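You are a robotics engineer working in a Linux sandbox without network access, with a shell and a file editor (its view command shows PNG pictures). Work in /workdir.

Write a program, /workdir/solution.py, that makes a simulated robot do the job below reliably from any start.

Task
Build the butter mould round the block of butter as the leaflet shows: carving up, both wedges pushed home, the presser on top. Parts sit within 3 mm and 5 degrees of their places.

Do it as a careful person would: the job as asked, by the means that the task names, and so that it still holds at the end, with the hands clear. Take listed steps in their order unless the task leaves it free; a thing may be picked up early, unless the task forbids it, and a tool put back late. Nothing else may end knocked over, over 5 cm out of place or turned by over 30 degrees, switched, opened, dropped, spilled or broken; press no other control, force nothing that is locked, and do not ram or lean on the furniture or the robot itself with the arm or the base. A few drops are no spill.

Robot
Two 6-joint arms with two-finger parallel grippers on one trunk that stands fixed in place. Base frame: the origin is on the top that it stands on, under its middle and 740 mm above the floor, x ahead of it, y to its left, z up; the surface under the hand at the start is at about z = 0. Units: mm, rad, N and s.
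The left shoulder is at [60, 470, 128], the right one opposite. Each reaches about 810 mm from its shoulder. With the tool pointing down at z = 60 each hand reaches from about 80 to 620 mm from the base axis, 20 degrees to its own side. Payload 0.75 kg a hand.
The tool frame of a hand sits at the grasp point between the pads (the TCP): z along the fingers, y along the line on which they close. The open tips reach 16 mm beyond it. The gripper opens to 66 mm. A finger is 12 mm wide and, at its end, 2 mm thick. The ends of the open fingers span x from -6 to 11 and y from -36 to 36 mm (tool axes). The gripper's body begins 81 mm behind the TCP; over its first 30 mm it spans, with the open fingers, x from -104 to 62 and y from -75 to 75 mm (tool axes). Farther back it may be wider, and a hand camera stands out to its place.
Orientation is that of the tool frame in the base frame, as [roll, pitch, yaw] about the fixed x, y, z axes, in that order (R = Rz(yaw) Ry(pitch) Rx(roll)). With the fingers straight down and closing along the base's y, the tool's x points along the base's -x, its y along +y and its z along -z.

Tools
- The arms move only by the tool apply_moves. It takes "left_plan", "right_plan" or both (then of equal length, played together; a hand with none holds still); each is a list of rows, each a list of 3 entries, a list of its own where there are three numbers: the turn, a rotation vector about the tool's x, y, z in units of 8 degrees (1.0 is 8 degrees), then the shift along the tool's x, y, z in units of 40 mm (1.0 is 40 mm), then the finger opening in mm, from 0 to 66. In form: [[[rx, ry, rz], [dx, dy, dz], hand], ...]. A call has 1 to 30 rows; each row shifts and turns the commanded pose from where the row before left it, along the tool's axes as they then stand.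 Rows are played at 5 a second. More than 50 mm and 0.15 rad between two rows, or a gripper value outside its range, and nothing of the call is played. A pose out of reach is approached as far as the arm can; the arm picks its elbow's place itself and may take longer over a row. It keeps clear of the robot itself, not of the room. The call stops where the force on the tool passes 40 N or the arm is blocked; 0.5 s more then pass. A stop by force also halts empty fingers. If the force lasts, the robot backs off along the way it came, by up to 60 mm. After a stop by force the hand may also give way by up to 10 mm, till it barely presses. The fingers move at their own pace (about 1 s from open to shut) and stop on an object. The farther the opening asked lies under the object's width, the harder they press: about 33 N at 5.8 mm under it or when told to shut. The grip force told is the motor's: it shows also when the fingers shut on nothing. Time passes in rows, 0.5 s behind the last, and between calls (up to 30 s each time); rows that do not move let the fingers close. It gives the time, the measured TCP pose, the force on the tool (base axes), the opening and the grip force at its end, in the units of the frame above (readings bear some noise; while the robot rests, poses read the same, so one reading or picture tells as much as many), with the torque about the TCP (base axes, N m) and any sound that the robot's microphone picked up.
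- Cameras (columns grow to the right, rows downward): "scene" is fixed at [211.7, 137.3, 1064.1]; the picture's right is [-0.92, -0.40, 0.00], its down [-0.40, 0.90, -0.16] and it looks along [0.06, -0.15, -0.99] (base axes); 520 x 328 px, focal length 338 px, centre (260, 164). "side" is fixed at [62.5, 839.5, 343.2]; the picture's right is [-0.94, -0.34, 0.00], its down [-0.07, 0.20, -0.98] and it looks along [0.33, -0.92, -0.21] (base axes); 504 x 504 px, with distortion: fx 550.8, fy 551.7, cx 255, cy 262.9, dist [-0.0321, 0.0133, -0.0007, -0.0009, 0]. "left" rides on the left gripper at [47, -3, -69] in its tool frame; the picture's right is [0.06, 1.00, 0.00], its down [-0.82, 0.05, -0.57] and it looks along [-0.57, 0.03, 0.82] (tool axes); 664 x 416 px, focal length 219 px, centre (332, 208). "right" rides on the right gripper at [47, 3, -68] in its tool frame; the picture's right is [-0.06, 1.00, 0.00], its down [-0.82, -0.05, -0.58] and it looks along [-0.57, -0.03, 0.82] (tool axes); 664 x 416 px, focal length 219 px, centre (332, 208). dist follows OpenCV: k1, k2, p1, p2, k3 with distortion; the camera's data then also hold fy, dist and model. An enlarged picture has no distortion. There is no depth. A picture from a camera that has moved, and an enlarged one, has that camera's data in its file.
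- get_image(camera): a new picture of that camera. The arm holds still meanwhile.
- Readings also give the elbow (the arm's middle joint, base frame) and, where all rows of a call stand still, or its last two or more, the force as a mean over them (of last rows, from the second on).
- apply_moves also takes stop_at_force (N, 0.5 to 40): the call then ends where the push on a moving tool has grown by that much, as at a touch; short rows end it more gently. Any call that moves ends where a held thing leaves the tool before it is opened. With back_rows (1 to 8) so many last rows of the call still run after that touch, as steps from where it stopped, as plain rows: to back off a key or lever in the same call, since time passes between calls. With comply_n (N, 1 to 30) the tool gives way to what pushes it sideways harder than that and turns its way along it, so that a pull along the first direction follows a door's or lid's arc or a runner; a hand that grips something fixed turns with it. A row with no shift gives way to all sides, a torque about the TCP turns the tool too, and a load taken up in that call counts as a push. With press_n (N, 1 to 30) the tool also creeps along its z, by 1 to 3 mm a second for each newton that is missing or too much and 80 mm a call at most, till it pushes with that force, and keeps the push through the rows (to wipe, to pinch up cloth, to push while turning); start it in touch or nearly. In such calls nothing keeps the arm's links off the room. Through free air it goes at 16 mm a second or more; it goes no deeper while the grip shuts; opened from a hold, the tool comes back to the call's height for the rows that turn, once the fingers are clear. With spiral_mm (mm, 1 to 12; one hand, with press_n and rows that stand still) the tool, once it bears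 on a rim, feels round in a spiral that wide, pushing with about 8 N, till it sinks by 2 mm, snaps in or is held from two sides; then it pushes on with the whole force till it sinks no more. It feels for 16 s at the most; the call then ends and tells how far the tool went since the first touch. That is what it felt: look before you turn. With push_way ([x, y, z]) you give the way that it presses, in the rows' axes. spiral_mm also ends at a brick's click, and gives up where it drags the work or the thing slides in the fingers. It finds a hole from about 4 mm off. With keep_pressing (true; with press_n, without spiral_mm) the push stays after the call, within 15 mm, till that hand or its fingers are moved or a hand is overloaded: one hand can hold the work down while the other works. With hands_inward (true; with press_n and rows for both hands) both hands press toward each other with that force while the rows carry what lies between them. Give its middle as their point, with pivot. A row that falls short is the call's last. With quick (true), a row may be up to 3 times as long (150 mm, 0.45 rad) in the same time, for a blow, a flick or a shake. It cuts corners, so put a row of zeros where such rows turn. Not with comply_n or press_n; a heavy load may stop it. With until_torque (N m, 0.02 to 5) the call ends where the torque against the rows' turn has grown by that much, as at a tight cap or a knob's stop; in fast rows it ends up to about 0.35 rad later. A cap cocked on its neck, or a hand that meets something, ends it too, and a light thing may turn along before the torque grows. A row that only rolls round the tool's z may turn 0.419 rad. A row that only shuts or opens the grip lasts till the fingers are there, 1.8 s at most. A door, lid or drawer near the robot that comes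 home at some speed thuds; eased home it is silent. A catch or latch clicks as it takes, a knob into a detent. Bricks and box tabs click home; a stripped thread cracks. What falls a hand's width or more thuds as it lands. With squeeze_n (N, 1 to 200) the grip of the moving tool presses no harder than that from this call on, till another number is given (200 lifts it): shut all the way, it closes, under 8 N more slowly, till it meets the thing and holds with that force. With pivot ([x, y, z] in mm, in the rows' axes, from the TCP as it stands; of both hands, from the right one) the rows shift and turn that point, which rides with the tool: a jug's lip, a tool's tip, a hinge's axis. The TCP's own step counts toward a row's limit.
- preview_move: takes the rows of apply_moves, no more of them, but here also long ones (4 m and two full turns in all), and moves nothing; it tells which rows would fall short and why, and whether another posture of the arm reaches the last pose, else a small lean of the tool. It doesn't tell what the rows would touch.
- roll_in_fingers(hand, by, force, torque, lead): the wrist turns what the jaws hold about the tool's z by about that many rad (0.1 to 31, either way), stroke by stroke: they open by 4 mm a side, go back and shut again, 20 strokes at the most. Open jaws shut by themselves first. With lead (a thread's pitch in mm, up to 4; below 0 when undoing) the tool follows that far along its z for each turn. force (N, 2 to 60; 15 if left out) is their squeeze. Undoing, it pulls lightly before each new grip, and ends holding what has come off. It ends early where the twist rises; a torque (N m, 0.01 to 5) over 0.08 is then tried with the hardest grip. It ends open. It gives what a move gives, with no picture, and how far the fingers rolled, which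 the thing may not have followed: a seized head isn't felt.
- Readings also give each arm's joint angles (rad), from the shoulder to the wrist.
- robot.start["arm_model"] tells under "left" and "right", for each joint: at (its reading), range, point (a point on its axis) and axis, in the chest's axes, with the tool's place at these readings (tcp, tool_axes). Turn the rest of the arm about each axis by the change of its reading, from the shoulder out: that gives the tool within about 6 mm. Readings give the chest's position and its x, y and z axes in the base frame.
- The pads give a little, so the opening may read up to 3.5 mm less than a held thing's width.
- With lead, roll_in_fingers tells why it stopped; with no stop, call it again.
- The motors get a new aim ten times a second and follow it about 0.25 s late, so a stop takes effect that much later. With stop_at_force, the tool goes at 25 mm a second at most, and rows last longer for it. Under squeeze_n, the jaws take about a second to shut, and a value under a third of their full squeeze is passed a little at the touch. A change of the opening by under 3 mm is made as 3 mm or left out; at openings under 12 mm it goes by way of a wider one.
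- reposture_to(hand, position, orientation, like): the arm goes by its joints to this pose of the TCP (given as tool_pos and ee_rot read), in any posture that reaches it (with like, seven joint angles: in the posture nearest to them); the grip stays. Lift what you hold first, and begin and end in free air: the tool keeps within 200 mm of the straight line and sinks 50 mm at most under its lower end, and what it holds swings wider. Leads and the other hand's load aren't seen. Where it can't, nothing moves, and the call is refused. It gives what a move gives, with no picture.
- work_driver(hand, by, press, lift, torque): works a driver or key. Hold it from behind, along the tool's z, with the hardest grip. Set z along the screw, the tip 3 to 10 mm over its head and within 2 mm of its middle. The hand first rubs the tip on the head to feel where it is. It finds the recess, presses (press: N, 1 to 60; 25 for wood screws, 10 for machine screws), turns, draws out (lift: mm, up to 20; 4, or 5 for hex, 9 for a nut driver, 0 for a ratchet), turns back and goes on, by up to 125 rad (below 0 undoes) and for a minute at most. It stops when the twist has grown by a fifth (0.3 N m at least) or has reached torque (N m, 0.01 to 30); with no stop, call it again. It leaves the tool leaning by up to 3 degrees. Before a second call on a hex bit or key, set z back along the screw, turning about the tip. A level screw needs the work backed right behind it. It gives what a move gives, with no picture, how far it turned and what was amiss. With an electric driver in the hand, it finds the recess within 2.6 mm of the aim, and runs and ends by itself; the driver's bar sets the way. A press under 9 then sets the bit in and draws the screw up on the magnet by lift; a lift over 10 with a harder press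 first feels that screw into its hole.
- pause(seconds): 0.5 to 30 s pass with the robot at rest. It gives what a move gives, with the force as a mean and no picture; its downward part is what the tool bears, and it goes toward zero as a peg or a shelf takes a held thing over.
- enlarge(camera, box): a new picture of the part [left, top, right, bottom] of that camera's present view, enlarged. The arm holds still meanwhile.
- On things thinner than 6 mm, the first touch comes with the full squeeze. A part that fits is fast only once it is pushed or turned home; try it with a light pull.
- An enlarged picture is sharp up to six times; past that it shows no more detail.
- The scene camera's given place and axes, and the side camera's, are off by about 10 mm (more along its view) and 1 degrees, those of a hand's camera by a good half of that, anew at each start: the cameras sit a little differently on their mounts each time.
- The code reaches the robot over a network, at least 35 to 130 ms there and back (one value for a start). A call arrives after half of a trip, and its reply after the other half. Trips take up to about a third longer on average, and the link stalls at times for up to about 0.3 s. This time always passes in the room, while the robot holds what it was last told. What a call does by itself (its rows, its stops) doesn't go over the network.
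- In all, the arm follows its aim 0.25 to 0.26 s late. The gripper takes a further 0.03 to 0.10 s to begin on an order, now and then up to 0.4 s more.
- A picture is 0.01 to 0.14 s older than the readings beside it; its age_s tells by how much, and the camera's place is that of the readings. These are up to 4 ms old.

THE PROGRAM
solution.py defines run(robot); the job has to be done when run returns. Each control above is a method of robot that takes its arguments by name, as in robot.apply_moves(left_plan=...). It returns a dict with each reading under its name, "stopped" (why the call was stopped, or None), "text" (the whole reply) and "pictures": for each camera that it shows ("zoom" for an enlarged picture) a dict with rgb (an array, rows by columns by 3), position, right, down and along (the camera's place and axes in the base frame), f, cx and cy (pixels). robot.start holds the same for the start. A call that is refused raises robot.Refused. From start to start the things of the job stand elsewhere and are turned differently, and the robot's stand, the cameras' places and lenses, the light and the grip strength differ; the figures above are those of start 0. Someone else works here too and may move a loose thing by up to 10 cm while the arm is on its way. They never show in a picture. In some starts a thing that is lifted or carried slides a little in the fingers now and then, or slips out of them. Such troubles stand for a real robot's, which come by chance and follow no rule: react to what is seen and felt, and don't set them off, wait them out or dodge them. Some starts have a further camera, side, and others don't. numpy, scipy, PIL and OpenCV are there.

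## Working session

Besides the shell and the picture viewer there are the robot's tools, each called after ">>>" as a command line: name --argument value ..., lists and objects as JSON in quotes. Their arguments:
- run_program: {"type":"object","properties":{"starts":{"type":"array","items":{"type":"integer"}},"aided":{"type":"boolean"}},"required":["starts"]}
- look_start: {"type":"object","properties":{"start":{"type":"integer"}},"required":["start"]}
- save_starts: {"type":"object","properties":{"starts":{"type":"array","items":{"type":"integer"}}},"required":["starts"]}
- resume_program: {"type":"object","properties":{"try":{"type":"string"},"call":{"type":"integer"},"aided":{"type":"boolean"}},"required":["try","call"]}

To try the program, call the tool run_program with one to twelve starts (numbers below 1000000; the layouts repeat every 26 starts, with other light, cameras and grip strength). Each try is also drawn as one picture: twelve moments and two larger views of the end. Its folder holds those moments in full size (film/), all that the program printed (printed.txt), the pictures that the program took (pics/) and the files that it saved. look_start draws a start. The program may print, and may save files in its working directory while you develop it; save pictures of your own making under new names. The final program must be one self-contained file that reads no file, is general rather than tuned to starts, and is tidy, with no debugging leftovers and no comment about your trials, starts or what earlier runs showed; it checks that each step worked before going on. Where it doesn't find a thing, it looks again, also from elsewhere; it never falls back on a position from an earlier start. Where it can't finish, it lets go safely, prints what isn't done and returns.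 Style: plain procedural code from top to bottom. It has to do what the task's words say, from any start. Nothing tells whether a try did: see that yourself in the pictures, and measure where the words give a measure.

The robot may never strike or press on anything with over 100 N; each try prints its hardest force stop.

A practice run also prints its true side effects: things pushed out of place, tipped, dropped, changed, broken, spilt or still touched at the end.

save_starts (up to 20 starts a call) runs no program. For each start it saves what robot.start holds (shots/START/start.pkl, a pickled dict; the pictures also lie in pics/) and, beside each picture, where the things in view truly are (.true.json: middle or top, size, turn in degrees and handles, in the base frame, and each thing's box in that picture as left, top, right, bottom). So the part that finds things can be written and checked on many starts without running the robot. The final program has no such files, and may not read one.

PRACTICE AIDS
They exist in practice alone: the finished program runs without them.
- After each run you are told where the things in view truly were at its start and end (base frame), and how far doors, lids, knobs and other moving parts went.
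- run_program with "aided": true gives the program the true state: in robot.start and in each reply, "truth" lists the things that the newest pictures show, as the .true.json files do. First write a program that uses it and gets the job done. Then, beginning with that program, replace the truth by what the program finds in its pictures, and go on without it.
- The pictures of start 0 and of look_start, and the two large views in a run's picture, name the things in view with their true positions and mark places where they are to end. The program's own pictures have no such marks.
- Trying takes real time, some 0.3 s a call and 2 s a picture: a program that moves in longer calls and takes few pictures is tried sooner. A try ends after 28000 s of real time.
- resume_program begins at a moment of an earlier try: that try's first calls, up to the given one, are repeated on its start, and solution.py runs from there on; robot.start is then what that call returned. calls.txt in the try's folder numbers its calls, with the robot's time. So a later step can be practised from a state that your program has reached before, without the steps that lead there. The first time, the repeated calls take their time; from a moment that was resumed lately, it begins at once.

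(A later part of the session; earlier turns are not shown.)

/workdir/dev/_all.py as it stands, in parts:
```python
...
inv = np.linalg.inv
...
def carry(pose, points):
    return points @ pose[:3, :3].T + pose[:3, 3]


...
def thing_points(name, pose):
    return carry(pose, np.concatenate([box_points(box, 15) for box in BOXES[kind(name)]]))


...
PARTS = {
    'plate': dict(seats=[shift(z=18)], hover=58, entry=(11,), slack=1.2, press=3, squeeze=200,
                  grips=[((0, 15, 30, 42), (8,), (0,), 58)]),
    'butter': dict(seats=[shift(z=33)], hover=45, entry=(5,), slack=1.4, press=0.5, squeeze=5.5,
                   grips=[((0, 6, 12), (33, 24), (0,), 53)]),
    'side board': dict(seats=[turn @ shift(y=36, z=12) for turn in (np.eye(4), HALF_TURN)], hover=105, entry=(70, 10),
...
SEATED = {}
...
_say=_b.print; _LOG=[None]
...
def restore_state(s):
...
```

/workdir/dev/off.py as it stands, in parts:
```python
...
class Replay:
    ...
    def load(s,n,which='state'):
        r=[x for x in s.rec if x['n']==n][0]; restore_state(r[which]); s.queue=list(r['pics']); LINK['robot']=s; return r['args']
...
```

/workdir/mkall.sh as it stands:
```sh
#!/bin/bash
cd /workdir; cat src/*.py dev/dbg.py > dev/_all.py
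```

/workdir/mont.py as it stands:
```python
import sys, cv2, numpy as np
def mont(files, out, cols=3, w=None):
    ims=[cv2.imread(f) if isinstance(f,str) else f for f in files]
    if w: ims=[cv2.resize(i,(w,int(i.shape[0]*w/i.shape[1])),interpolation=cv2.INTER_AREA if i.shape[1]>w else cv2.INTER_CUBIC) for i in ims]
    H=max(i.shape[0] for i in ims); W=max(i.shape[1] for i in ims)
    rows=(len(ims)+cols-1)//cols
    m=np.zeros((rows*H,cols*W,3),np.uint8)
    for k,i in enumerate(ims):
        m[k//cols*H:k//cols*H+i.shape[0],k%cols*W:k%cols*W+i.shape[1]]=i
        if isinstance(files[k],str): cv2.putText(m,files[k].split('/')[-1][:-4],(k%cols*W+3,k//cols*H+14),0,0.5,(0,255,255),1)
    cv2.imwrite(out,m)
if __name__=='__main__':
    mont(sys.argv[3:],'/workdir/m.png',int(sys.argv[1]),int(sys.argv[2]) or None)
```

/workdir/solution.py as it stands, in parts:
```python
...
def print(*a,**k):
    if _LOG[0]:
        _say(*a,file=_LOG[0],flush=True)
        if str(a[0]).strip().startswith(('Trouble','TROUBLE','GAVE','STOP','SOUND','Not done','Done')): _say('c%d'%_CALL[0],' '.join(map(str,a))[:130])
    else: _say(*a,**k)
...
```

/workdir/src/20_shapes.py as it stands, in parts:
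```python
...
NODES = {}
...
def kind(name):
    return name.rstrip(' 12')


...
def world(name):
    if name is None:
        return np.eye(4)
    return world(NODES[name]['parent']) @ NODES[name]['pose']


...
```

View /workdir/runs/062_start379/film.png

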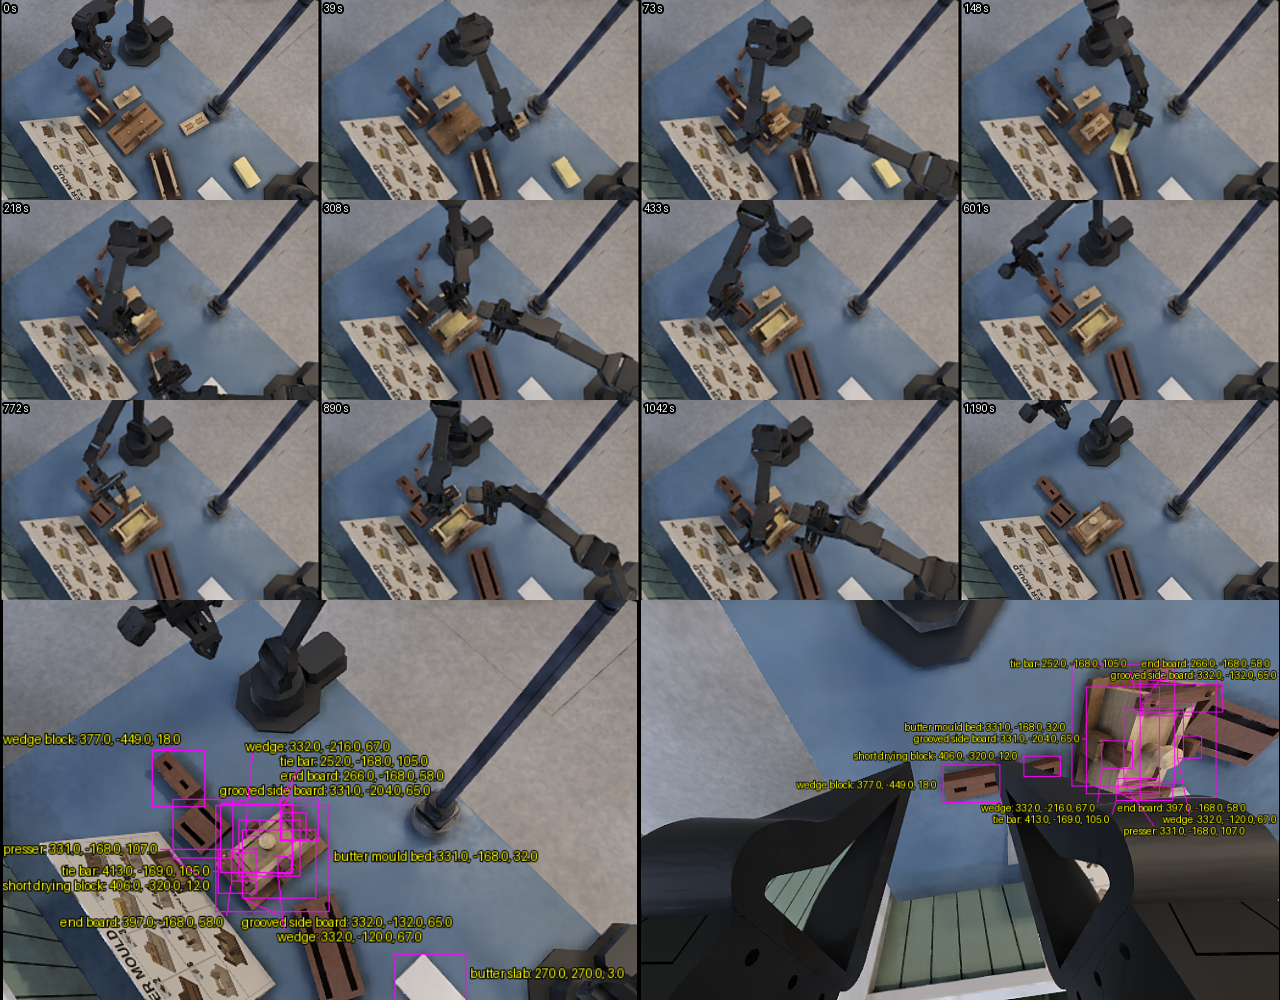

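```bash
cd /workdir && python3 mont.py 1 1300 runs/062_start379/d064.jpg runs/062_start379/d065.jpg runs/062_start379/d066.jpg; cat src/50_look.py
```

```text
# ---------------------------------------------------------------- looking

# Leeways: the likely size of shifts along x, y, z and of turns about them.
GRIP_LEEWAY = (2, 0.5, 2, 0.025, 0.04, 0.015)
SWINGING = (2, 1, 2, 0.1, 0.1, 0.06)
LOOSE = (2, 2, 2, 0.03, 0.02, 0.03)
# The play of a part in its rack or in the mould.
PLAY = {
    'plate': (0.4, 0.4, 0.1, 0.002, 0.002, 0.008), 'butter': (2, 2, 1, 0.01, 0.01, 0.03),
    'side board': (0.3, 0.3, 0.1, 0.02, 0.001, 0.002), 'end board': (0.4, 0.4, 0.1, 0.01, 0.01, 0.01),
    'wedge': (0.7, 1.5, 1, 0.04, 0.02, 0.03), 'tie bar': (0.7, 0.7, 0.2, 0.01, 0.003, 0.01),
    'presser': (1, 1, 1, 0.01, 0.01, 0.01),
}
# The whole view of each hand's camera.
WHOLE = {}


def leeway(name, mm):
    """How far a thing on the table may be from where it is thought to be. The butter may rest on its slab's rim."""
    if name in FALLEN:
        return np.array([1, 1, 1, 0.015, 0.015, 0.015]) * max(mm, 2)
    return (mm, mm, 3, 0.07, 0.04, mm / 80) if name == 'butter' else (mm, mm, 0.05, 0.001, 0.001, mm / 80)


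def camera_pose(picture):
    u, _, v = np.linalg.svd(np.transpose([picture['right'], picture['down'], picture['along']]))
    return frame(u @ v, picture['position'])


def view_of(camera, picture):
    return dict(camera=camera + ' camera', rgb=np.asarray(picture['rgb'], np.float32), f=picture['f'],
                centre=np.array([picture['cx'], picture['cy']]))


def zoom_box(whole, points, margin):
    """The part of a camera's whole view that holds these points, with a margin in mm round them."""
    size = np.array(whole['rgb'].shape[1::-1])
    pixels, depth = project(whole, points)
    border = margin * whole['f'] / np.maximum(depth, 30)[:, None] + 3
    low, high = np.clip((pixels - border).min(0), 0, size), np.clip((pixels + border).max(0), 0, size)
    half = size * np.clip(max((high - low) / size), 1 / 6, 1) / 2
    middle = np.clip((low + high) / 2, half, size - half)
    return np.r_[middle - half, middle + half].round().astype(int).tolist()


def take(camera, points=None, margin=0):
    """A new picture, enlarged round the points if there are any."""
    robot = LINK['robot']
    if points is None:
        return view_of(camera, robot.get_image(camera=camera)['pictures'][camera])
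    box = zoom_box(WHOLE[camera], points, margin)
    return view_of(camera, robot.enlarge(camera=camera, box=box)['pictures']['zoom'])


def lookouts(hand, target, boxes):
    """Postures from which a hand's camera sees a point, at most two from each side."""
    for bearing in np.radians(range(0, 360, 20)):
        for rise in np.radians((30, 48)):
            for distance, lean in itertools.product((250, 310, 380), np.radians((20, 5, 40))):
                facing = shift(*target) @ rot_z(bearing)
                eye = carry(facing, distance * np.array([np.cos(rise), 0, np.sin(rise)]))
                tool = frame((facing @ rot_y(lean) @ rot_x(np.pi))[:3, :3], eye)
                q = reach(hand, tool @ shift(*-NODES[hand + ' camera']['pose'][:3, 3]))
                if q is not None and q[2] > 0.6 and clearance(hand, [q], hand_points(66), boxes)[0] > 35:
                    yield q
                    break


def wake(robot):
    """Read the start."""
    LINK['robot'] = robot
    note(robot.start)
    WHOLE.update({hand: view_of(hand, robot.start['pictures'][hand]) for hand in HANDS})
    put('scene camera', None, camera_pose(robot.start['pictures']['scene']))
    for hand in HANDS:
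        ARM[hand]['aim'] = ARM[hand]['q']
        put(hand + ' camera', hand, inv(world(hand)) @ camera_pose(robot.start['pictures'][hand]))


def fit_mount(hand, view):
    """Find out from the fingers in a picture how a hand's camera sits. Returns how well that fits, and the pose."""
    camera, sights = hand + ' camera', [(view, [hand + ' finger 1', hand + ' finger 2'])]
    node, steps = NODES[camera], steps_grid(x=(14, 1.4), y=(14, 1.4), z=(14, 2))
    best = (0, node['home'])
    for attempt in range(90):
        if attempt % 3:
            node['pose'] = shift(*RANDOM.normal(0, 2, 3)) @ best[1]
        else:
            node['pose'] = shift(*RANDOM.normal(0, min(attempt, 9), 3)) @ node['home']
            move_node(camera, inv(best_motion(sights, world(hand), steps, 1.1)) @ world(camera))
        share = fit(sights, {camera: (5, 5, 5, 0.006, 0.006, 0.006)}, (8, 5, 3, 2, 1.5, 1), {camera: node['home']})
        best = max(best, (share['all'], node['pose']), key=lambda pair: pair[0])
        if best[0] > 0.85 and attempt > 4:
            break
    return best


def find_mount(hand):
    """Find out how a hand's camera sits; where the fingers show badly, also against other backgrounds."""
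    fits = []
    for posture in (PARKED, OVERVIEWS[0], None):
        tips = carry(world(hand), np.array([[0, y, z] for y in (-45, 45) for z in (16, -20)]))
        fits.append(fit_mount(hand, take(hand, tips, 15)))
        share, NODES[hand + ' camera']['pose'] = max(fits, key=lambda pair: pair[0])
        if share > 0.8 or posture is None:
            return
        travel(hand, posture)


def lock_on(hand, view, names, doubt):
    """Shift the hand's supposed pose so that the things roughly match its picture. Returns by how much."""
    middle, eye = corners_of(names).mean(0), world(hand + ' camera')
    way = (middle - eye[:3, 3]) / norm(middle - eye[:3, 3])
    side = np.cross(eye[:3, 1], way)
    pivot = frame(np.c_[side / norm(side), np.cross(way, side) / norm(side), way], middle)
    for extent in (doubt, doubt / 4):
        turn = min(extent / 300, 0.1)
        steps = steps_grid(x=(extent, extent / 7), y=(extent, extent / 7), z=(extent / 2, extent / 2),
                           rz=(turn, turn / 3))
        move_node(hand, inv(best_motion([(view, names)], pivot, steps, extent / 10 + 0.3)) @ world(hand))
    return norm((carry(world(hand + ' camera') @ inv(eye), middle) - middle) @ pivot[:3, :2])


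def find_slip(sights, hand, extents):
    """Shift the supposed place of a hand's load between its fingers so that it matches the pictures."""
    grip, sights = hand + ' grip', [(view, [ARM[hand]['load']]) for view, _ in sights]
    for extent in extents:
        steps = steps_grid(x=(extent, extent / 7), z=(extent, extent / 7), ry=(extent / 45, extent / 450))
        move_node(grip, best_motion(sights, world(grip), steps, extent / 10) @ world(grip))
    steps = steps_grid(x=(2, 1), y=(2, 1), z=(2, 1), rx=(0.21, 0.03))
    move_node(grip, best_motion(sights, world(grip), steps, 0.6) @ world(grip))


def hold_at(hand, part, pose):
    put(hand + ' grip', hand, PAD)
    attach(part, hand + ' grip', pose)


def by_pin(hand):
    return ARM[hand]['load'] and ARM[hand]['grasp']['width'] < 8


def see_hang(hand):
    """Find out how far a hand's load has swung down between the jaws, or rolled round the pin that they hold."""
    part = ARM[hand]['load']
    sights, pad, start, height = [(take(hand), [part])], world(hand) @ PAD, world(part), middle_of(part)[2]
    pin, best = frame(start[:3, :3], pad[:3, 3]), (0.5, start)
    for swing, roll in itertools.product(range(-60, 61, 12), range(-100, 101, 20) if by_pin(hand) else [0]):
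        rolled = pin @ rot_z(np.radians(roll)) @ inv(pin) @ start
        hold_at(hand, part, pad @ rot_y(np.radians(swing)) @ inv(pad) @ rolled)
        if middle_of(part)[2] < height + 10:
            share = fit(sights, {hand + ' grip': SWINGING}, (12, 8, 4, 2, 1.5))[part] - abs(swing) / 1000
            best = max(best, (share, world(part)), key=lambda pair: pair[0])
    hold_at(hand, part, best[1])


def shake(sights, name, node, scatter):
    """Fit one thing again from several starting poses, in case it has settled on the wrong edges."""
    sights, start, fits = [(dict(view), [name]) for view, _ in sights], NODES[node]['pose'], []
    middle = shift(*carry(inv(world(node)), corners_of([name]).mean(0)))
    for size in (0, *[1] * 9):
        NODES[node]['pose'] = start @ middle @ from_steps(size * RANDOM.normal(0, scatter)) @ inv(middle)
        share = fit(sights, {node: scatter}, (4, 2.5, 1.5), {node: start})[name]
        fits.append((share - 0.03 * size, NODES[node]['pose']))
    NODES[node]['pose'] = max(fits, key=lambda pair: pair[0])[1]


def base_of(name):
    """The thing on the table, or the hand, that carries this one."""
    while NODES[name]['parent'] is not None:
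        name = NODES[name]['parent']
    return name


def look(hands, name, doubt, also=None):
    """Fit the hands, a thing and what carries it to new pictures from these hands' cameras.

    doubt is how far off, in mm, the hands may be; also names a further thing to fit.
    Returns whether the pictures show it all as expected.
    """
    base, holder = base_of(name), base_of('butter')
    NODES['butter']['solids'] = butter(ARM[holder]['gap'] if holder in HANDS else 53)
    names = list(dict.fromkeys(things(base) + (things(also) if also else [])))
    free, expected = {hand: hand_doubt(hand)[1] for hand in hands}, {}
    standing = [each for each in names if NODES[each]['parent'] is None]
    for each in names:
        if base_of(each) in HANDS:
            free[NODES[each]['parent']] = SWINGING if by_pin(base_of(each)) else GRIP_LEEWAY
        elif each == name and base == 'bed':
            free[each] = LOOSE
        elif each not in standing:
            free[each], expected[each] = PLAY[kind(each)], NODES[each]['home']
    points, landmarks = corners_of(names), things(also) if also and base in HANDS else list(names)
    if base in HANDS and base not in hands:
        names += [base + ' finger 1', base + ' finger 2']
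    sights = [(take(hand, points, doubt + 8), names) for hand in hands]
    before = {node: NODES[node]['pose'] for node in [*free, *standing]}
    best = (0, before)
    for attempt, extent in enumerate((12.5, 25, 40) if doubt > 5 else (5, 10, 16, 36)):
        set_poses(before)
        room = 1
        if attempt or doubt > 5:
            jumps = [lock_on(hand, view, landmarks, extent) for hand, (view, _) in zip(hands, sights)]
            room = max(3, min(jumps) - 4)
        if attempt and base in HANDS:
            find_slip(sights, base, (45, 12, 3) if attempt > 1 else (12, 3))
        if attempt % 2 and NODES[name]['parent'] == 'bed':
            NODES[name]['pose'] = NODES[name]['home']
        free |= {each: leeway(each, room) for each in standing}
        share = fit(sights, free, expected=before | expected)
        if (name in FALLEN or name not in standing) and share[name] < 0.72 and share['all'] > 0.7:
            node = name if name in free else NODES[name]['parent']
            shake(sights, name, node, free[node])
            share = fit(sights, free, (1.5, 1), before | expected)
        score = min(share[name] + 0.1, *[view['share'] for view, _ in sights])
        if score > best[0] + 0.07:
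            best = (score, {node: NODES[node]['pose'] for node in before})
        if score > 0.75:
            break
    set_poses(best[1] if best[0] > 0.5 else before)
    for hand in hands:
        learn(hand, standing and base not in FALLEN and doubt > 5 and best[0] > 0.75)
    return best[0] > 0.5
```

View /workdir/m.png

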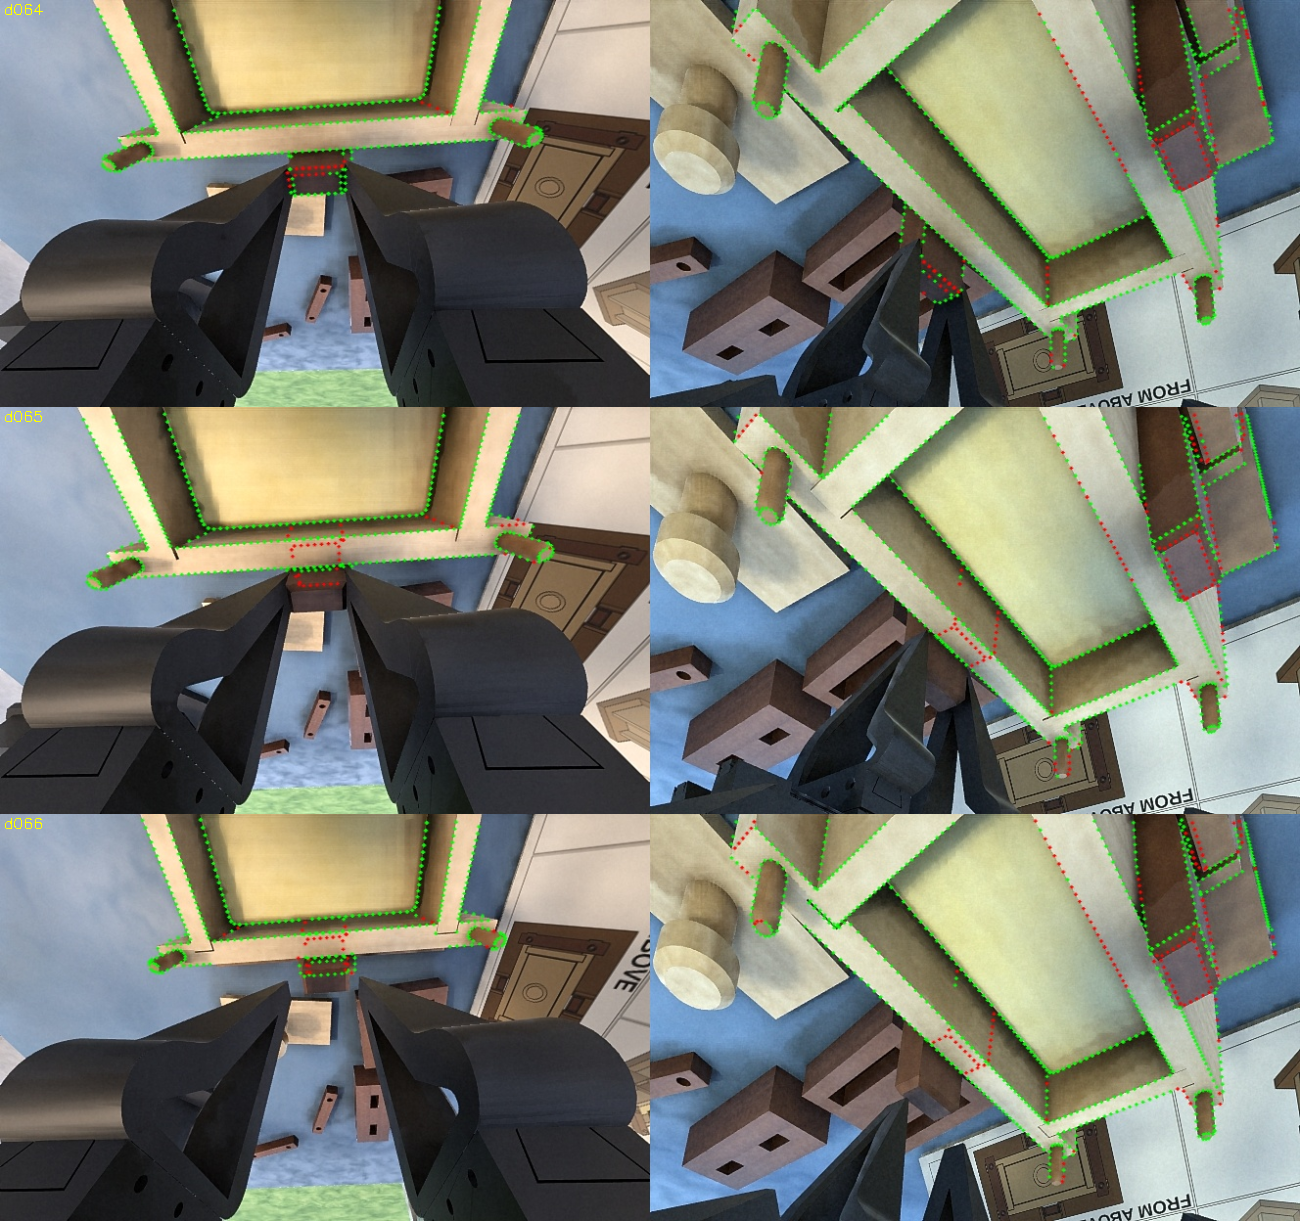

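```bash
cd /workdir && ls -d runs/04[4-9]_* runs/05[169]_* runs/06[0-2]_* | wc -l; grep -h Trouble runs/04[4-9]_*/printed.txt runs/05[169]_*/printed.txt runs/06[0-2]_*/printed.txt | sed 's/^c[0-9]* //' | sed 's/left\|right hand/X/' | sort | uniq -c | sort -rn; grep -l "does not sit right" runs/0[4-6]*/printed.txt; cat dev/off.py
```

```text
111
     24 Trouble: neither hand can take the butter
      9 Trouble: the tie bar does not go into its place
      7 Trouble: the wedge does not sit right
      7 Trouble: the butter slipped out of the X hand
      7 Trouble: the butter does not sit right
      6 Trouble: the plate is not where it was
      5 Trouble: the tie bar is not where it was
      5 Trouble: the side board slipped out of the X hand
      5 Trouble: the butter and the mould do not look as expected
      5 Trouble: the X hand met something
      4 Trouble: the end board slipped out of the X
      4 Trouble: the X hand did not get hold of the plate
      4 Trouble: the X hand did not get hold of the butter
      4 Trouble: no clear way for the X hand
      3 Trouble: the tie bar slipped out of the X
      3 Trouble: the presser slipped out of the X
      3 Trouble: the plate slipped out of the X hand
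      3 Trouble: the plate and the mould do not look as expected
      3 Trouble: the X did not get hold of the wedge
      2 Trouble: the wedge is not where it was
      2 Trouble: the side board is not where it was
      2 Trouble: the presser is not where it was
      2 Trouble: neither hand can take the tie bar
      1 Trouble: the wedge slipped out of the X
      1 Trouble: the wedge is so held that the fingers would not fit into the mould
      1 Trouble: the wedge and the mould do not look as expected
      1 Trouble: the tie bar slipped out of the X hand
      1 Trouble: the tie bar does not sit right
      1 Trouble: the plate slipped out of the X
runs/040_start218/printed.txt
runs/042_start190/printed.txt
runs/044_start236/printed.txt
runs/044_start239/printed.txt
runs/045_start19/printed.txt
runs/048_start182/printed.txt
runs/051_start309/printed.txt
runs/051_start312/printed.txt
runs/051_start314/printed.txt
runs/056_start322/printed.txt
runs/056_start327/printed.txt
runs/059_start332/printed.txt
runs/060_start353/printed.txt
runs/062_start379/printed.txt
# offline helpers: exec the current modules
import glob,pickle,sys,time
exec(open('/workdir/dev/_all.py').read())
def load_survey(s):
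    d=pickle.load(open(glob.glob(f'/workdir/runs/015_start{s}/survey.pkl')[0],'rb')); return d
def mosaic(cam,whole,tiles,n):
    v=view_of(cam,whole)
    if not tiles: return v
    v=dict(v,f=v['f']*n,centre=v['centre']*n,rgb=cv2.resize(v['rgb'],None,fx=n,fy=n))
    for t in tiles:
        t=view_of(cam,t); s=v['f']/t['f']; o=v['centre']-0.5-s*(t['centre']-0.5)
        cv2.warpAffine(t['rgb'],np.array([[s,0,o[0]],[0,s,o[1]]]),v['rgb'].shape[1::-1],v['rgb'],borderMode=cv2.BORDER_TRANSPARENT)
    return v
def restore(shot):
    NODES.clear()
    for h in HANDS: ARM[h].update(shot['ARM'][h])
    for n,(p,T) in shot['poses'].items():
        put(n,p,T,GRIPPER if n in HANDS else FINGER if n.endswith('finger 1') else mirrored(FINGER,1,-1)[len(FINGER):] if n.endswith('finger 2') else None)
STARTS=[0,27,2,29,4,31,6,33,8,35,11,38]
def uniq(truth):
    out=[]
    for t in truth:
        if not any(u['name']==t['name'] and norm(np.array(u['centre'])-t['centre'])<8 for u in out): out.append(t)
    return out
import json
from PIL import Image
class Replay:
    """fake robot that hands out the recorded pictures of one look"""
    def __init__(s,run):
        s.run=f'/workdir/runs/{run}'; s.rec=pickle.load(open(s.run+'/looks.pkl','rb')); s.index={}
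        for f in sorted(glob.glob(s.run+'/pics/*.json')):
            if 'true' in f: continue
            d=json.load(open(f))
            if 'position' in d and 'age_s' in d: s.index[s.key(d)]=f[:-4]+'png'
        s.start={'pictures':{}}
        for c in('left','right','scene'):
            d=json.load(open(f'{s.run}/pics/000_{c}.json')); d={k:np.array(v) if isinstance(v,list) else v for k,v in d.items()}
            s.start['pictures'][c]=dict(d,rgb=np.array(Image.open(f'{s.run}/pics/000_{c}.png').convert('RGB')))
        WHOLE.update({h:view_of(h,s.start['pictures'][h]) for h in HANDS})
    def key(s,d): return tuple(np.round(np.r_[d['position'],d['f'],d['cx'],d['cy'],1000*d['age_s']],1))
    def pic(s,d): return dict(d,rgb=np.array(Image.open(s.index[s.key(d)]).convert('RGB')))
    def enlarge(s,camera,box): return {'pictures':{'zoom':s.pic(s.queue.pop(0))}}
    def get_image(s,camera): return {'pictures':{camera:s.pic(s.queue.pop(0))}}
    def load(s,n,which='state'):
        r=[x for x in s.rec if x['n']==n][0]; restore_state(r[which]); s.queue=list(r['pics']); LINK['robot']=s; return r['args']
    def look(s,n,which='state'):
        a=s.load(n,which); _N[0]=n; return look(*a)
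```

```bash
cd /workdir && sed -n 1,208p src/30_vision.py; grep -n "def thing_points" -A14 src/*.py; grep -n "def distance_to" -A16 src/*.py
```

```text
# ---------------------------------------------------------------- fitting the models to pictures

TABLE_TOP = 1.0
# Brightness and two colour differences, from the logarithms of red, green and blue.
TINTS = np.array([[1 / 3, 1 / 3, 1 / 3], [0.9, 0, -0.9], [-0.6, 1.2, -0.6]])
STUFFS = list(COLOUR)
LOG_COLOUR = np.log([COLOUR[stuff] for stuff in STUFFS])


def project(view, points):
    """Pixels and depths of points of the world."""
    local = carry(inv(world(view['camera'])), points)
    return view['f'] * local[..., :2] / np.maximum(local[..., 2:], 1) + view['centre'], local[..., 2]


def rays(view, pixels):
    local = np.c_[(pixels - view['centre']) / view['f'], np.ones(len(pixels))]
    return local @ world(view['camera'])[:3, :3].T


def inside(view, pixels, border=0):
    size = np.array(view['rgb'].shape[1::-1])
    return np.all((pixels > border) & (pixels < size - border), -1)


def cast(view, pixels, names=NODES):
    """Depth, surface normal and stuff that the models show at these pixels."""
    eye, way = world(view['camera'])[:3, 3], rays(view, pixels)
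    depth = (TABLE_TOP - eye[2]) / np.minimum(way[:, 2], -1e-3)
    normal = np.tile([0, 0, 1.0], (len(way), 1))
    stuff = np.full(len(way), STUFFS.index('table'))
    length = norm(way, axis=1)
    for name in names:
        pose = world(name)
        start, local = carry(inv(pose), eye), way @ pose[:3, :3]
        for solid in NODES[name]['solids']:
            to_middle = solid['middle'] - start
            near = np.flatnonzero((local @ to_middle / length) ** 2 > to_middle @ to_middle - solid['radius'] ** 2)
            if not len(near):
                continue
            slope = local[near] @ solid['normals'].T + 1e-12
            reach = (solid['offsets'] - solid['normals'] @ start) / slope
            entries = np.where(slope < 0, reach, -1e9)
            entry = entries.max(1)
            hit = (entry < np.where(slope < 0, 1e9, reach).min(1)) & (entry > 0) & (entry < depth[near])
            depth[near[hit]] = entry[hit]
            normal[near[hit]] = solid['normals'][entries[hit].argmax(1)] @ pose[:3, :3].T
            stuff[near[hit]] = STUFFS.index(solid['stuff'])
    return depth, normal, stuff


def edge_marks(view, names, spacing=7):
    """Points on the edges of these nodes that should show, with the change of colour across them."""
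    rows = []
    for number, name in enumerate(names):
        edges, pose = np.concatenate([solid['edges'] for solid in NODES[name]['solids']]), world(name)
        ends, depth = project(view, carry(pose, edges))
        length = norm(ends[:, 1] - ends[:, 0], axis=1)
        count = (np.clip(np.round(length / spacing), length > 2.5, 150) * (depth.max(1) > 15)).astype(int)
        edge = np.repeat(np.arange(len(edges)), count)
        share = (np.arange(len(edge)) - (np.cumsum(count) - count)[edge] + 0.5) / count[edge]
        run = edges[edge, 1] - edges[edge, 0]
        point = edges[edge, 0] + run * share[:, None]
        pixel, depth = project(view, carry(pose, point))
        along = project(view, carry(pose, point + 1e-4 * run))[0] - pixel
        along /= norm(along, axis=1, keepdims=True) + 1e-12
        row = np.c_[point, pixel, -along[:, 1], along[:, 0], depth, np.full(len(edge), number)]
        rows.append(row[(depth > 15) & inside(view, pixel, 6)])
    rows = np.concatenate(rows)
    pixel, across, depth = rows[:, 3:5], rows[:, 5:7], rows[:, 7]
    probes = [pixel + step * across for step in (-0.25, 0.25, -2.5, 2.5)]
    reach, normal, stuff = [a.reshape(4, len(rows), *a.shape[1:]) for a in cast(view, np.concatenate(probes))]
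    spot = rays(view, pixel) * depth[:, None]
    touches = np.array([abs(np.sum(normal[k] * (rays(view, probes[k]) * reach[k][:, None] - spot), 1)) < 0.05
                        for k in (0, 1)])
    in_sight = touches.any(0) & (touches | (reach[:2] > depth)).all(0)
    in_sight &= reach[:2].max(0) > depth * (1 - 2 / view['f']) - 0.4
    shows = (np.sum(normal[0] * normal[1], 1) < 0.8) | (stuff[0] != stuff[1])
    shows |= ~touches.all(0) & (abs(reach[0] - reach[1]) > 2)
    shade = LOG_COLOUR[stuff] + 0.45 * np.clip(normal[..., 2:], 0, 1)
    alone = (abs(shade[2:] - shade[:2]).max(2) < np.maximum(0.6 * abs(shade[1] - shade[0]).max(1), 0.15)).all(0)
    black = stuff[:2] == STUFFS.index('black')
    change = (shade[1] - shade[0]) @ TINTS.T
    change[black.any(0), 1:] = 0
    keep = in_sight & shows & alone & ~black.all(0)
    return dict(names=names, point=rows[keep, :3], across=across[keep], node=rows[keep, 8].astype(int),
                change=change[keep], plain=(stuff[0] != stuff[1])[keep])


def marks_in_world(marks):
    poses = np.array([world(name) for name in marks['names']])[marks['node']]
    return np.einsum('nij,nj->ni', poses[:, :3, :3], marks['point']) + poses[:, :3, 3]


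def edge_strength(slope, change):
    """How well a slope of the tints agrees with the expected change of colour."""
    size = norm(change, axis=-1)
    agreeing = np.sum(slope * change, -1) / (size + 1e-9)
    return np.where(size > 0.2, np.maximum(agreeing, -0.25 * agreeing), 0.7 * abs(slope[..., 0]))


def find_edges(view, marks, spread):
    """For each mark the nearest good edge of the picture, and how far it can be trusted."""
    pixel, across = project(view, marks_in_world(marks))[0], marks['across']
    if not len(pixel):
        return pixel, np.zeros(0)
    offsets = np.arange(-int(2.5 * spread) - 4, int(2.5 * spread) + 5)
    profile = 0
    for step in range(-2, 3):
        start = pixel + step * across[:, ::-1] * (1, -1) - 0.5
        grid = (start[:, None] + offsets[:, None] * across[:, None]).astype(np.float32)
        profile += cv2.remap(view['rgb'], grid, None, cv2.INTER_LINEAR, borderMode=cv2.BORDER_REPLICATE) / 5
    level = cv2.blur(profile, (9, 1)) + 12
    slope = cv2.filter2D(profile, -1, np.array([[-0.25, -0.5, 0, 0.5, 0.25]]))
    strength = edge_strength((slope / level) @ TINTS.T, marks['change'][:, None])
    peak = np.zeros(strength.shape, bool)
    peak[:, 2:-2] = (strength[:, 2:-2] > strength[:, 1:-3]) & (strength[:, 2:-2] >= strength[:, 3:-1])
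    merit = peak * strength ** 2 / (strength ** 2 + 0.07 ** 2) * np.exp(-0.5 * (offsets / (spread + 0.7)) ** 2)
    each, best = np.arange(len(pixel)), np.clip(merit.argmax(1), 2, len(offsets) - 3)
    strength = edge_strength((slope / level[each, best][:, None]) @ TINTS.T, marks['change'][:, None])
    before, top, after = (strength[each, best + k] for k in (-1, 0, 1))
    offset = offsets[best] + np.clip(0.5 * (before - after) / np.minimum(before - 2 * top + after, -1e-6), -1, 1)
    return pixel + offset[:, None] * across, (merit.max(1) > 0) * top ** 2 / (top ** 2 + 0.07 ** 2)


def sensitivity(view, marks, free):
    """By how many pixels each mark moves across its edge as each free node shifts and turns."""
    camera, points = world(view['camera']), marks_in_world(marks)
    local = carry(inv(camera), points)
    pull = np.c_[marks['across'], -np.sum(marks['across'] * local[:, :2], 1) / local[:, 2]]
    pull = pull * view['f'] / local[:, 2:] @ camera[:3, :3].T
    columns = []
    for name in free:
        sign = np.array([rides_on(seen, name) for seen in marks['names']], float) - rides_on(view['camera'], name)
        pose = world(name)
        own = pull @ pose[:3, :3]
        columns.append(sign[marks['node'], None] * np.c_[own, np.cross(carry(inv(pose), points), own)])
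    return np.hstack(columns)


def fit(sights, free, spreads=(6, 4, 2.5, 1.5, 1), expected=None):
    """Move the free nodes till the models lie on the pictures' edges.

    sights lists (view, names of the nodes to fit in it); free gives each node's leeway round its
    expected pose, as six standard deviations or as a covariance. Returns, for each name, the share of its
    edges found; a missing edge counts less where it has the same stuff on both sides.
    """
    expected = {name: NODES[name]['pose'] for name in free} | (expected or {})
    stiffness = inv(block_diag(*[each if np.ndim(each) == 2 else np.diag(each) ** 2 for each in free.values()]))
    for spread in spreads:
        found = []
        for view, names in sights:
            marks = view['marks'] = edge_marks(view, names)
            found.append((view, marks) + find_edges(view, marks, spread))
        for narrowing in (0.8, 0.55, 0.35):
            strain = np.concatenate([to_steps(inv(expected[name]) @ NODES[name]['pose']) for name in free])
            matrix, drive = stiffness.copy(), -stiffness @ strain
            for view, marks, edge, trust in found:
                miss = np.sum((edge - project(view, marks_in_world(marks))[0]) * marks['across'], 1)
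                weight = trust / (1 + (miss / max(0.7, spread * narrowing)) ** 2) ** 2 / (1 + 0.3 * spread) ** 2
                slopes = sensitivity(view, marks, free)
                matrix += slopes.T * weight @ slopes
                drive += slopes.T * weight @ miss
                marks['good'] = (abs(miss) < 1.2) & (trust > 0.25)
            for name, steps in zip(free, np.linalg.solve(matrix, drive).reshape(-1, 6)):
                NODES[name]['pose'] = NODES[name]['pose'] @ from_steps(steps)
    tally = {}
    for view, marks, _, _ in found:
        counts = np.c_[marks['good'], np.where(marks['good'] | marks['plain'], 1, 0.4)]
        view['share'] = counts[:, 0].sum() / (counts[:, 1].sum() + 5)
        for number, name in enumerate(marks['names']):
            for key in (name, 'all'):
                tally[key] = tally.get(key, (0, 5)) + counts[marks['node'] == number].sum(0)
    return {name: good / count for name, (good, count) in tally.items()}


def steps_grid(**ranges):
    """All combinations of small motions; each axis is given as (extent, spacing)."""
    axes = []
    for axis in ('x', 'y', 'z', 'rx', 'ry', 'rz'):
        extent, spacing = ranges.get(axis, (0, 1))
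        axes.append(np.arange(-round(extent / spacing), round(extent / spacing) + 1) * spacing)
    return np.stack(np.meshgrid(*axes), -1).reshape(-1, 6).astype(float)


def best_motion(sights, pivot, steps, blur_mm):
    """Of the given motions about the pivot, the one that best lays the models on the edges."""
    score, turns = np.zeros(len(steps)), Rotation.from_rotvec(steps[:, 3:]).as_matrix()
    for view, names in sights:
        marks = edge_marks(view, names, 10)
        if not len(marks['node']):
            continue
        some = RANDOM.permutation(len(marks['node']))[:200]
        points, across = marks_in_world(marks)[some], marks['across'][some].astype(np.float32)
        blur = np.clip(blur_mm * view['f'] / np.median(project(view, points)[1]), 1, 12)
        tints = (np.log(cv2.GaussianBlur(view['rgb'], (0, 0), blur) + 12) @ TINTS.T).astype(np.float32)
        slopes = [cv2.Sobel(tints, -1, dx, 1 - dx, scale=0.3 * blur) for dx in (1, 0)]
        local = carry(inv(pivot), points)
        for some_steps in np.array_split(np.arange(len(steps)), len(steps) // 2000 + 1):
            tried = local @ turns[some_steps].transpose(0, 2, 1) + steps[some_steps, None, :3]
            pixel = (project(view, carry(pivot, tried))[0] - 0.5).astype(np.float32)
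            right, down = (cv2.remap(slope, pixel, None, cv2.INTER_NEAREST) for slope in slopes)
            strength = edge_strength(right * across[:, :1] + down * across[:, 1:], marks['change'][some])
            strength = np.maximum(strength - norm(right * across[:, 1:] - down * across[:, :1], axis=-1), 0)
            score[some_steps] += np.sum(strength / (strength + 0.25), 1)
    return pivot @ from_steps(steps[np.argmax(score - 1e-6 * norm(steps, axis=1))]) @ inv(pivot)
src/40_motion.py:218:def thing_points(name, pose):
src/40_motion.py-219-    return carry(pose, np.concatenate([box_points(box, 15) for box in BOXES[kind(name)]]))
src/40_motion.py-220-
src/40_motion.py-221-
src/40_motion.py-222-def hand_boxes(tool, opening):
src/40_motion.py-223-    boxes = list(GRIPPER_BOXES)
src/40_motion.py-224-    for points in np.split(FINGER_POINTS[:len(FINGER_POINTS) // 2], 4):
src/40_motion.py-225-        low, high = points.min(0) + (0, opening / 2, -6), points.max(0) + (2, opening / 2 + 2, 0)
src/40_motion.py-226-        boxes += [(low[0], high[0], y0, y1, low[2], high[2]) for y0, y1 in ((low[1], high[1]), (-high[1], -low[1]))]
src/40_motion.py-227-    return [(tool, box) for box in boxes]
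src/40_motion.py-228-
src/40_motion.py-229-
src/40_motion.py-230-def arm_boxes(hand, q):
src/40_motion.py-231-    elbow, wrist, _ = arm_links(hand, q)
src/40_motion.py-232-    boxes = []
src/40_motion.py:255:def distance_to(boxes, points):
src/40_motion.py-256-    """For each row of points, the least distance to the boxes."""
src/40_motion.py-257-    least = np.full(len(points), 1e3)
src/40_motion.py-258-    middle = points.mean(1)
src/40_motion.py-259-    radius = norm(points - middle[:, None], axis=2).max()
src/40_motion.py-260-    for pose, box in boxes:
src/40_motion.py-261-        low, high = np.array(box[::2]), np.array(box[1::2])
src/40_motion.py-262-        centre, half = carry(pose, (low + high) / 2), (high - low) / 2
src/40_motion.py-263-        near = norm(np.maximum(abs((middle - centre) @ pose[:3, :3]) - half, 0), axis=1) < radius + 60
src/40_motion.py-264-        if near.any():
src/40_motion.py-265-            out = abs((points[near] - centre) @ pose[:3, :3]) - half
src/40_motion.py-266-            distance = np.sqrt(np.sum(np.maximum(out, 0) ** 2, 2)) + np.minimum(out.max(2), 0)
src/40_motion.py-267-            least[near] = np.minimum(least[near], distance.min(1))
src/40_motion.py-268-    return least
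src/40_motion.py-269-
src/40_motion.py-270-
src/40_motion.py-271-def clearance(hand, path, points, boxes, table=True):
```

```bash
cd /workdir && for f in $(grep -l "does not sit right" runs/0[4-6]*/printed.txt); do d=$(dirname $f); echo "== $d: $(grep -c Trouble $f) troubles; $(tail -1 $f)"; [ -f $d/log.txt ] && grep -B5 "does not sit right" $d/log.txt | grep -v "^--" | sed 's/ go .*//' | cut -c1-190 | tail -6; done; grep -c "neither hand can take the butter" runs/0[4-6]*/printed.txt | grep -v ":0"
```

```text
== runs/040_start218: 2 troubles; real 1295 s, cpu 161 s seated 11 looks 104
  look068 c500  0.62 v0.91,0.90 / 0.60 v0.91,0.90 / 0.60 v0.91,0.90 / 0.61 v0.91,0.90 / 0.60 v0.91,0.90 / 0.61 v0.91,0.90
      misfit 0.7 0.5 [-0.7 -0.1 0.4|-0.2 -0.1 0.1]
  look069 c505  0.64 v0.93,0.89 / 0.65 v0.94,0.89 / 0.64 v0.91,0.91 / 0.64 v0.91,0.91 / 0.29 v0.63,0.84 / 0.29 v0.66,0.83
  look070 c510  0.58 v0.84,0.86 / 0.57 v0.85,0.86 / 0.61 v0.82,0.87 / 0.58 v0.81,0.87 / 0.63 v0.82,0.87 / 0.58 v0.81,0.87
      misfit 5.0 1.4 [-0.4 5.0 0.8|2.2 -0.6 0.2]
Trouble: the wedge does not sit right
== runs/042_start190: 1 troubles; real 171 s, cpu 16 s seated 4 looks 519
  look505 c303  0.74 v0.90
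      towards 1.8
  look506 c305  0.75 v0.90
  look507 c311  0.75 v0.92
      misfit 10.2 17.1 [9.5 0.0 8.5|-1.1 -5.4 1.2]
Trouble: the side board does not sit right
== runs/044_start236: 1 troubles; real 1226 s, cpu 123 s seated 11 looks 96
  look050 c368  0.83 v0.89,0.88
      misfit 0.7 0.4 [-0.3 -0.6 0.3|0.2 0.2 0.4]
  look051 c373  0.79 v0.91,0.87
  look052 c379  0.63 v0.93,0.85 / 0.64 v0.94,0.85 / 0.64 v0.94,0.85 / 0.64 v0.94,0.85 / 0.63 v0.93,0.85 / 0.64 v0.94,0.85 / 0.63 v0.93,0.85 / 0.64 v0.94,0.85
      misfit 2.4 5.5 [-2.1 0.7 5.5|-0.0 0.5 0.2]
Trouble: the wedge does not sit right
== runs/044_start239: 2 troubles; real 1464 s, cpu 180 s seated 11 looks 110
  look072 c489  0.68 v0.83,0.94 / 0.68 v0.83,0.94
      misfit 0.6 2.0 [0.1 -0.4 2.0|0.0 0.0 0.6]
  look073 c494  0.66 v0.81,0.95 / 0.66 v0.81,0.95
  look074 c500  0.60 v0.84,0.94 / 0.60 v0.84,0.94 / 0.61 v0.84,0.94 / 0.60 v0.84,0.94 / 0.61 v0.84,0.94 / 0.60 v0.84,0.94 / 0.61 v0.84,0.94 / 0.60 v0.84,0.94
      misfit 0.6 3.8 [0.6 0.2 3.7|0.4 -0.1 0.3]
Trouble: the wedge does not sit right
== runs/045_start19: 1 troubles; Done: the mould is built.
== runs/048_start182: 1 troubles; real 1348 s, cpu 129 s seated 11 looks 108
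  look054 c381  0.76 v0.87,0.90
      misfit 0.9 2.5 [-0.7 -0.3 2.3|-0.6 0.6 -1.0]
  look055 c386  0.70 v0.84,0.90 / 0.72 v0.85,0.90
  look056 c392  0.37 v0.84,0.86 / 0.40 v0.90,0.87 / 0.37 v0.84,0.87 / 0.42 v0.82,0.89 / 0.36 v0.84,0.86 / 0.58 v0.92,0.88 / 0.37 v0.84,0.86 / 0.40 v0.89,0.87
      misfit 0.8 4.7 [0.7 -0.3 4.6|0.1 -0.3 -0.6]
Trouble: the wedge does not sit right
== runs/051_start309: 1 troubles; real 1515 s, cpu 243 s seated 11 looks 117
      misfit 1.0 0.8 [0.5 0.8 -0.2|0.3 0.4 0.0]
  look014 c117  0.92 v0.93,0.93
      misfit 0.8 2.2 [0.5 0.1 1.7|-0.2 0.3 0.4]
  look015 c123  0.98 v0.97,0.93
      misfit 2.5 0.1 [-0.7 1.8 0.0|0.0 0.0 0.5]
Trouble: the butter does not sit right
== runs/051_start312: 4 troubles; real 1399 s, cpu 167 s seated 11 looks 108
  look055 c417  0.62 v0.86,0.95 / 0.64 v0.87,0.95 / 0.55 v0.82,0.93 / 0.68 v0.87,0.93
      misfit 7.8 2.1 [-0.4 -7.8 1.3|2.6 0.3 -0.4]
  look056 c422  0.74 v0.86,0.92
  look057 c428  0.50 v0.87,0.90 / 0.50 v0.87,0.90 / 0.52 v0.87,0.91 / 0.50 v0.87,0.90 / 0.54 v0.88,0.91 / 0.50 v0.87,0.90 / 0.50 v0.87,0.90 / 0.48 v0.87,0.90
      misfit 4.9 5.6 [1.0 -5.1 4.7|5.1 0.1 0.0]
Trouble: the wedge does not sit right
== runs/051_start314: 1 troubles; real 1108 s, cpu 108 s seated 11 looks 96
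      misfit 1.2 1.7 [-1.1 0.3 0.9|-0.1 0.7 0.0]
  look012 c94  0.92 v0.95,0.93
      misfit 1.1 0.6 [0.2 -0.9 0.4|-0.3 0.1 -0.2]
  look013 c100  0.94 v0.97,0.92
      misfit 2.7 0.4 [0.6 -2.4 0.1|-0.4 0.2 -0.1]
Trouble: the butter does not sit right
== runs/056_start322: 3 troubles; real 1091 s, cpu 125 s seated 11 looks 114
      misfit 0.9 0.8 [-0.6 0.4 0.1|-0.6 0.5 -0.1]
  look024 c180  0.97 v0.97,0.91
      misfit 0.7 2.1 [-0.6 0.0 1.2|-0.4 0.6 -0.1]
  look025 c186  0.93 v0.95,0.89
      misfit 3.6 0.4 [-2.8 -2.0 -0.2|-0.5 0.0 -0.1]
Trouble: the butter does not sit right
== runs/056_start327: 2 troubles; real 990 s, cpu 136 s seated 11 looks 95
      misfit 0.8 0.8 [-0.6 0.3 0.2|0.4 -0.6 -0.2]
  look070 c443  0.69 v0.90,0.90 / 0.65 v0.90,0.90
      misfit 0.8 0.8 [-0.2 0.7 -0.5|0.2 -0.3 -0.0]
  look071 c449  0.70 v0.88,0.89 / 0.69 v0.87,0.89
      misfit 2.8 3.3 [-0.3 2.5 2.2|3.1 0.8 -0.3]
Trouble: the tie bar does not sit right
== runs/059_start332: 1 troubles; real 1231 s, cpu 205 s seated 11 looks 112
      misfit 0.3 0.9 [0.0 0.2 -0.6|-0.1 0.2 0.1]
  look022 c147  0.73 v0.87,0.86
      misfit 1.7 2.0 [1.1 1.1 -1.4|0.3 0.5 -0.1]
  look023 c152  0.96 v0.97,0.93
      misfit 3.8 0.2 [3.0 1.1 0.0|-0.2 0.1 0.7]
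Trouble: the butter does not sit right
== runs/060_start353: 3 troubles; real 1375 s, cpu 201 s seated 11 looks 111
  look067 c479  0.74 v0.94,0.91
      misfit 1.4 0.9 [-0.2 -1.2 -0.9|-0.3 0.1 0.5]
  look068 c484  0.71 v0.89,0.88 / 0.71 v0.89,0.88
  look069 c489  0.54 v0.79,0.89 / 0.55 v0.79,0.89 / 0.50 v0.86,0.89 / 0.64 v0.90,0.89 / 0.65 v0.89,0.89 / 0.68 v0.90,0.90
      misfit 5.8 5.0 [-1.4 -5.6 4.1|-2.3 1.3 1.2]
Trouble: the wedge does not sit right
== runs/062_start379: 3 troubles; real 1540 s, cpu 217 s seated 11 looks 115
  look064 c446  0.68 v0.95,0.89 / 0.69 v0.95,0.88
      misfit 0.9 0.6 [-0.6 0.5 -0.4|1.2 -0.0 -0.3]
  look065 c451  0.43 v0.91,0.87 / 0.50 v0.91,0.86 / 0.25 v0.90,0.84 / 0.66 v0.93,0.86
  look066 c456  0.48 v0.89,0.85 / 0.59 v0.95,0.86 / 0.43 v0.95,0.84 / 0.48 v0.96,0.85 / 0.69 v0.95,0.86 / 0.67 v0.94,0.86
      misfit 16.0 16.9 [-1.1 -14.9 -17.5|-1.6 0.3 0.2]
Trouble: the wedge does not sit right
runs/045_start20/printed.txt:13
runs/046_start20/printed.txt:11
```

```bash
cd /workdir && ./mkall.sh >/dev/null 2>&1; cat > dev/ov1.py <<'E'
exec(open('/workdir/dev/off.py').read())
from multiprocessing import Pool
def overlap(name):
    points = thing_points(name, world(name))
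    return -min((carry(inv(world(other)), points) @ solid['normals'].T - solid['offsets']).max(1).min()
                for other in {'bed', *SEATED} - {name} for solid in NODES[other]['solids'])
def one(f):
    out=[]
    for r in pickle.load(open(f,'rb')):
        name=r['args'][1]
        if kind(name) not in PARTS: continue
        try: restore_state(r['after'])
        except Exception as e: continue
        out.append((overlap(name),f.split('/')[-2],r['n'],name,NODES[name]['parent']))
    return out
fs=sorted(glob.glob('runs/04[04-9]_*/looks.pkl')+glob.glob('runs/05[169]_*/looks.pkl')+glob.glob('runs/06[0-2]_*/looks.pkl'))
with Pool(8) as p: rows=sum(p.map(one,fs),[])
rows.sort(key=lambda r:-r[0]); _say(len(fs),len(rows))
for r in rows[:14]: _say('%.1f'%r[0],*r[1:])
for k in PARTS: _say(k,np.percentile([r[0] for r in rows if kind(r[3])==k],[90,99,99.9,100]))
E
time python3 dev/ov1.py
```

```text
97 9488
7.2 044_start238 56 wedge 2 right grip
7.1 062_start379 55 wedge 1 right grip
7.1 062_start363 78 wedge 1 bed
7.0 062_start379 56 wedge 1 bed
6.5 056_start327 63 wedge 2 right grip
6.5 044_start244 62 wedge 1 right grip
6.1 044_start238 57 wedge 2 bed
6.1 056_start327 64 wedge 2 bed
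6.1 051_start316 56 wedge 2 right grip
6.0 059_start336 73 wedge 2 right grip
6.0 060_start348 65 wedge 1 bed
6.0 056_start330 65 wedge 2 right grip
6.0 060_start353 69 wedge 1 bed
6.0 048_start304 69 wedge 2 right grip
plate [0.3 0.4 0.4 0.5]
butter [0.2 0.7 1.9 2.2]
side board [0.3 0.7 1.9 2.1]
end board [0.5 1.2 1.4 1.5]
wedge [3.6 5.9 7.1 7.2]
tie bar [2.8 3.2 3.3 3.3]
presser [0.3 0.6 1.  1.2]
real	0m9.336s
user	0m16.807s
sys	0m0.561s
```

```bash
cd /workdir; python3 -c "
s=[71003,123457,208811,314159,401122,487660,555013,620047,733331,808085,900019,987654]; print([x%26 for x in s])"; grep -c "development only" solution.py
```

```text
[23, 9, 5, 1, 20, 4, 17, 25, 1, 5, 3, 18]
1
```

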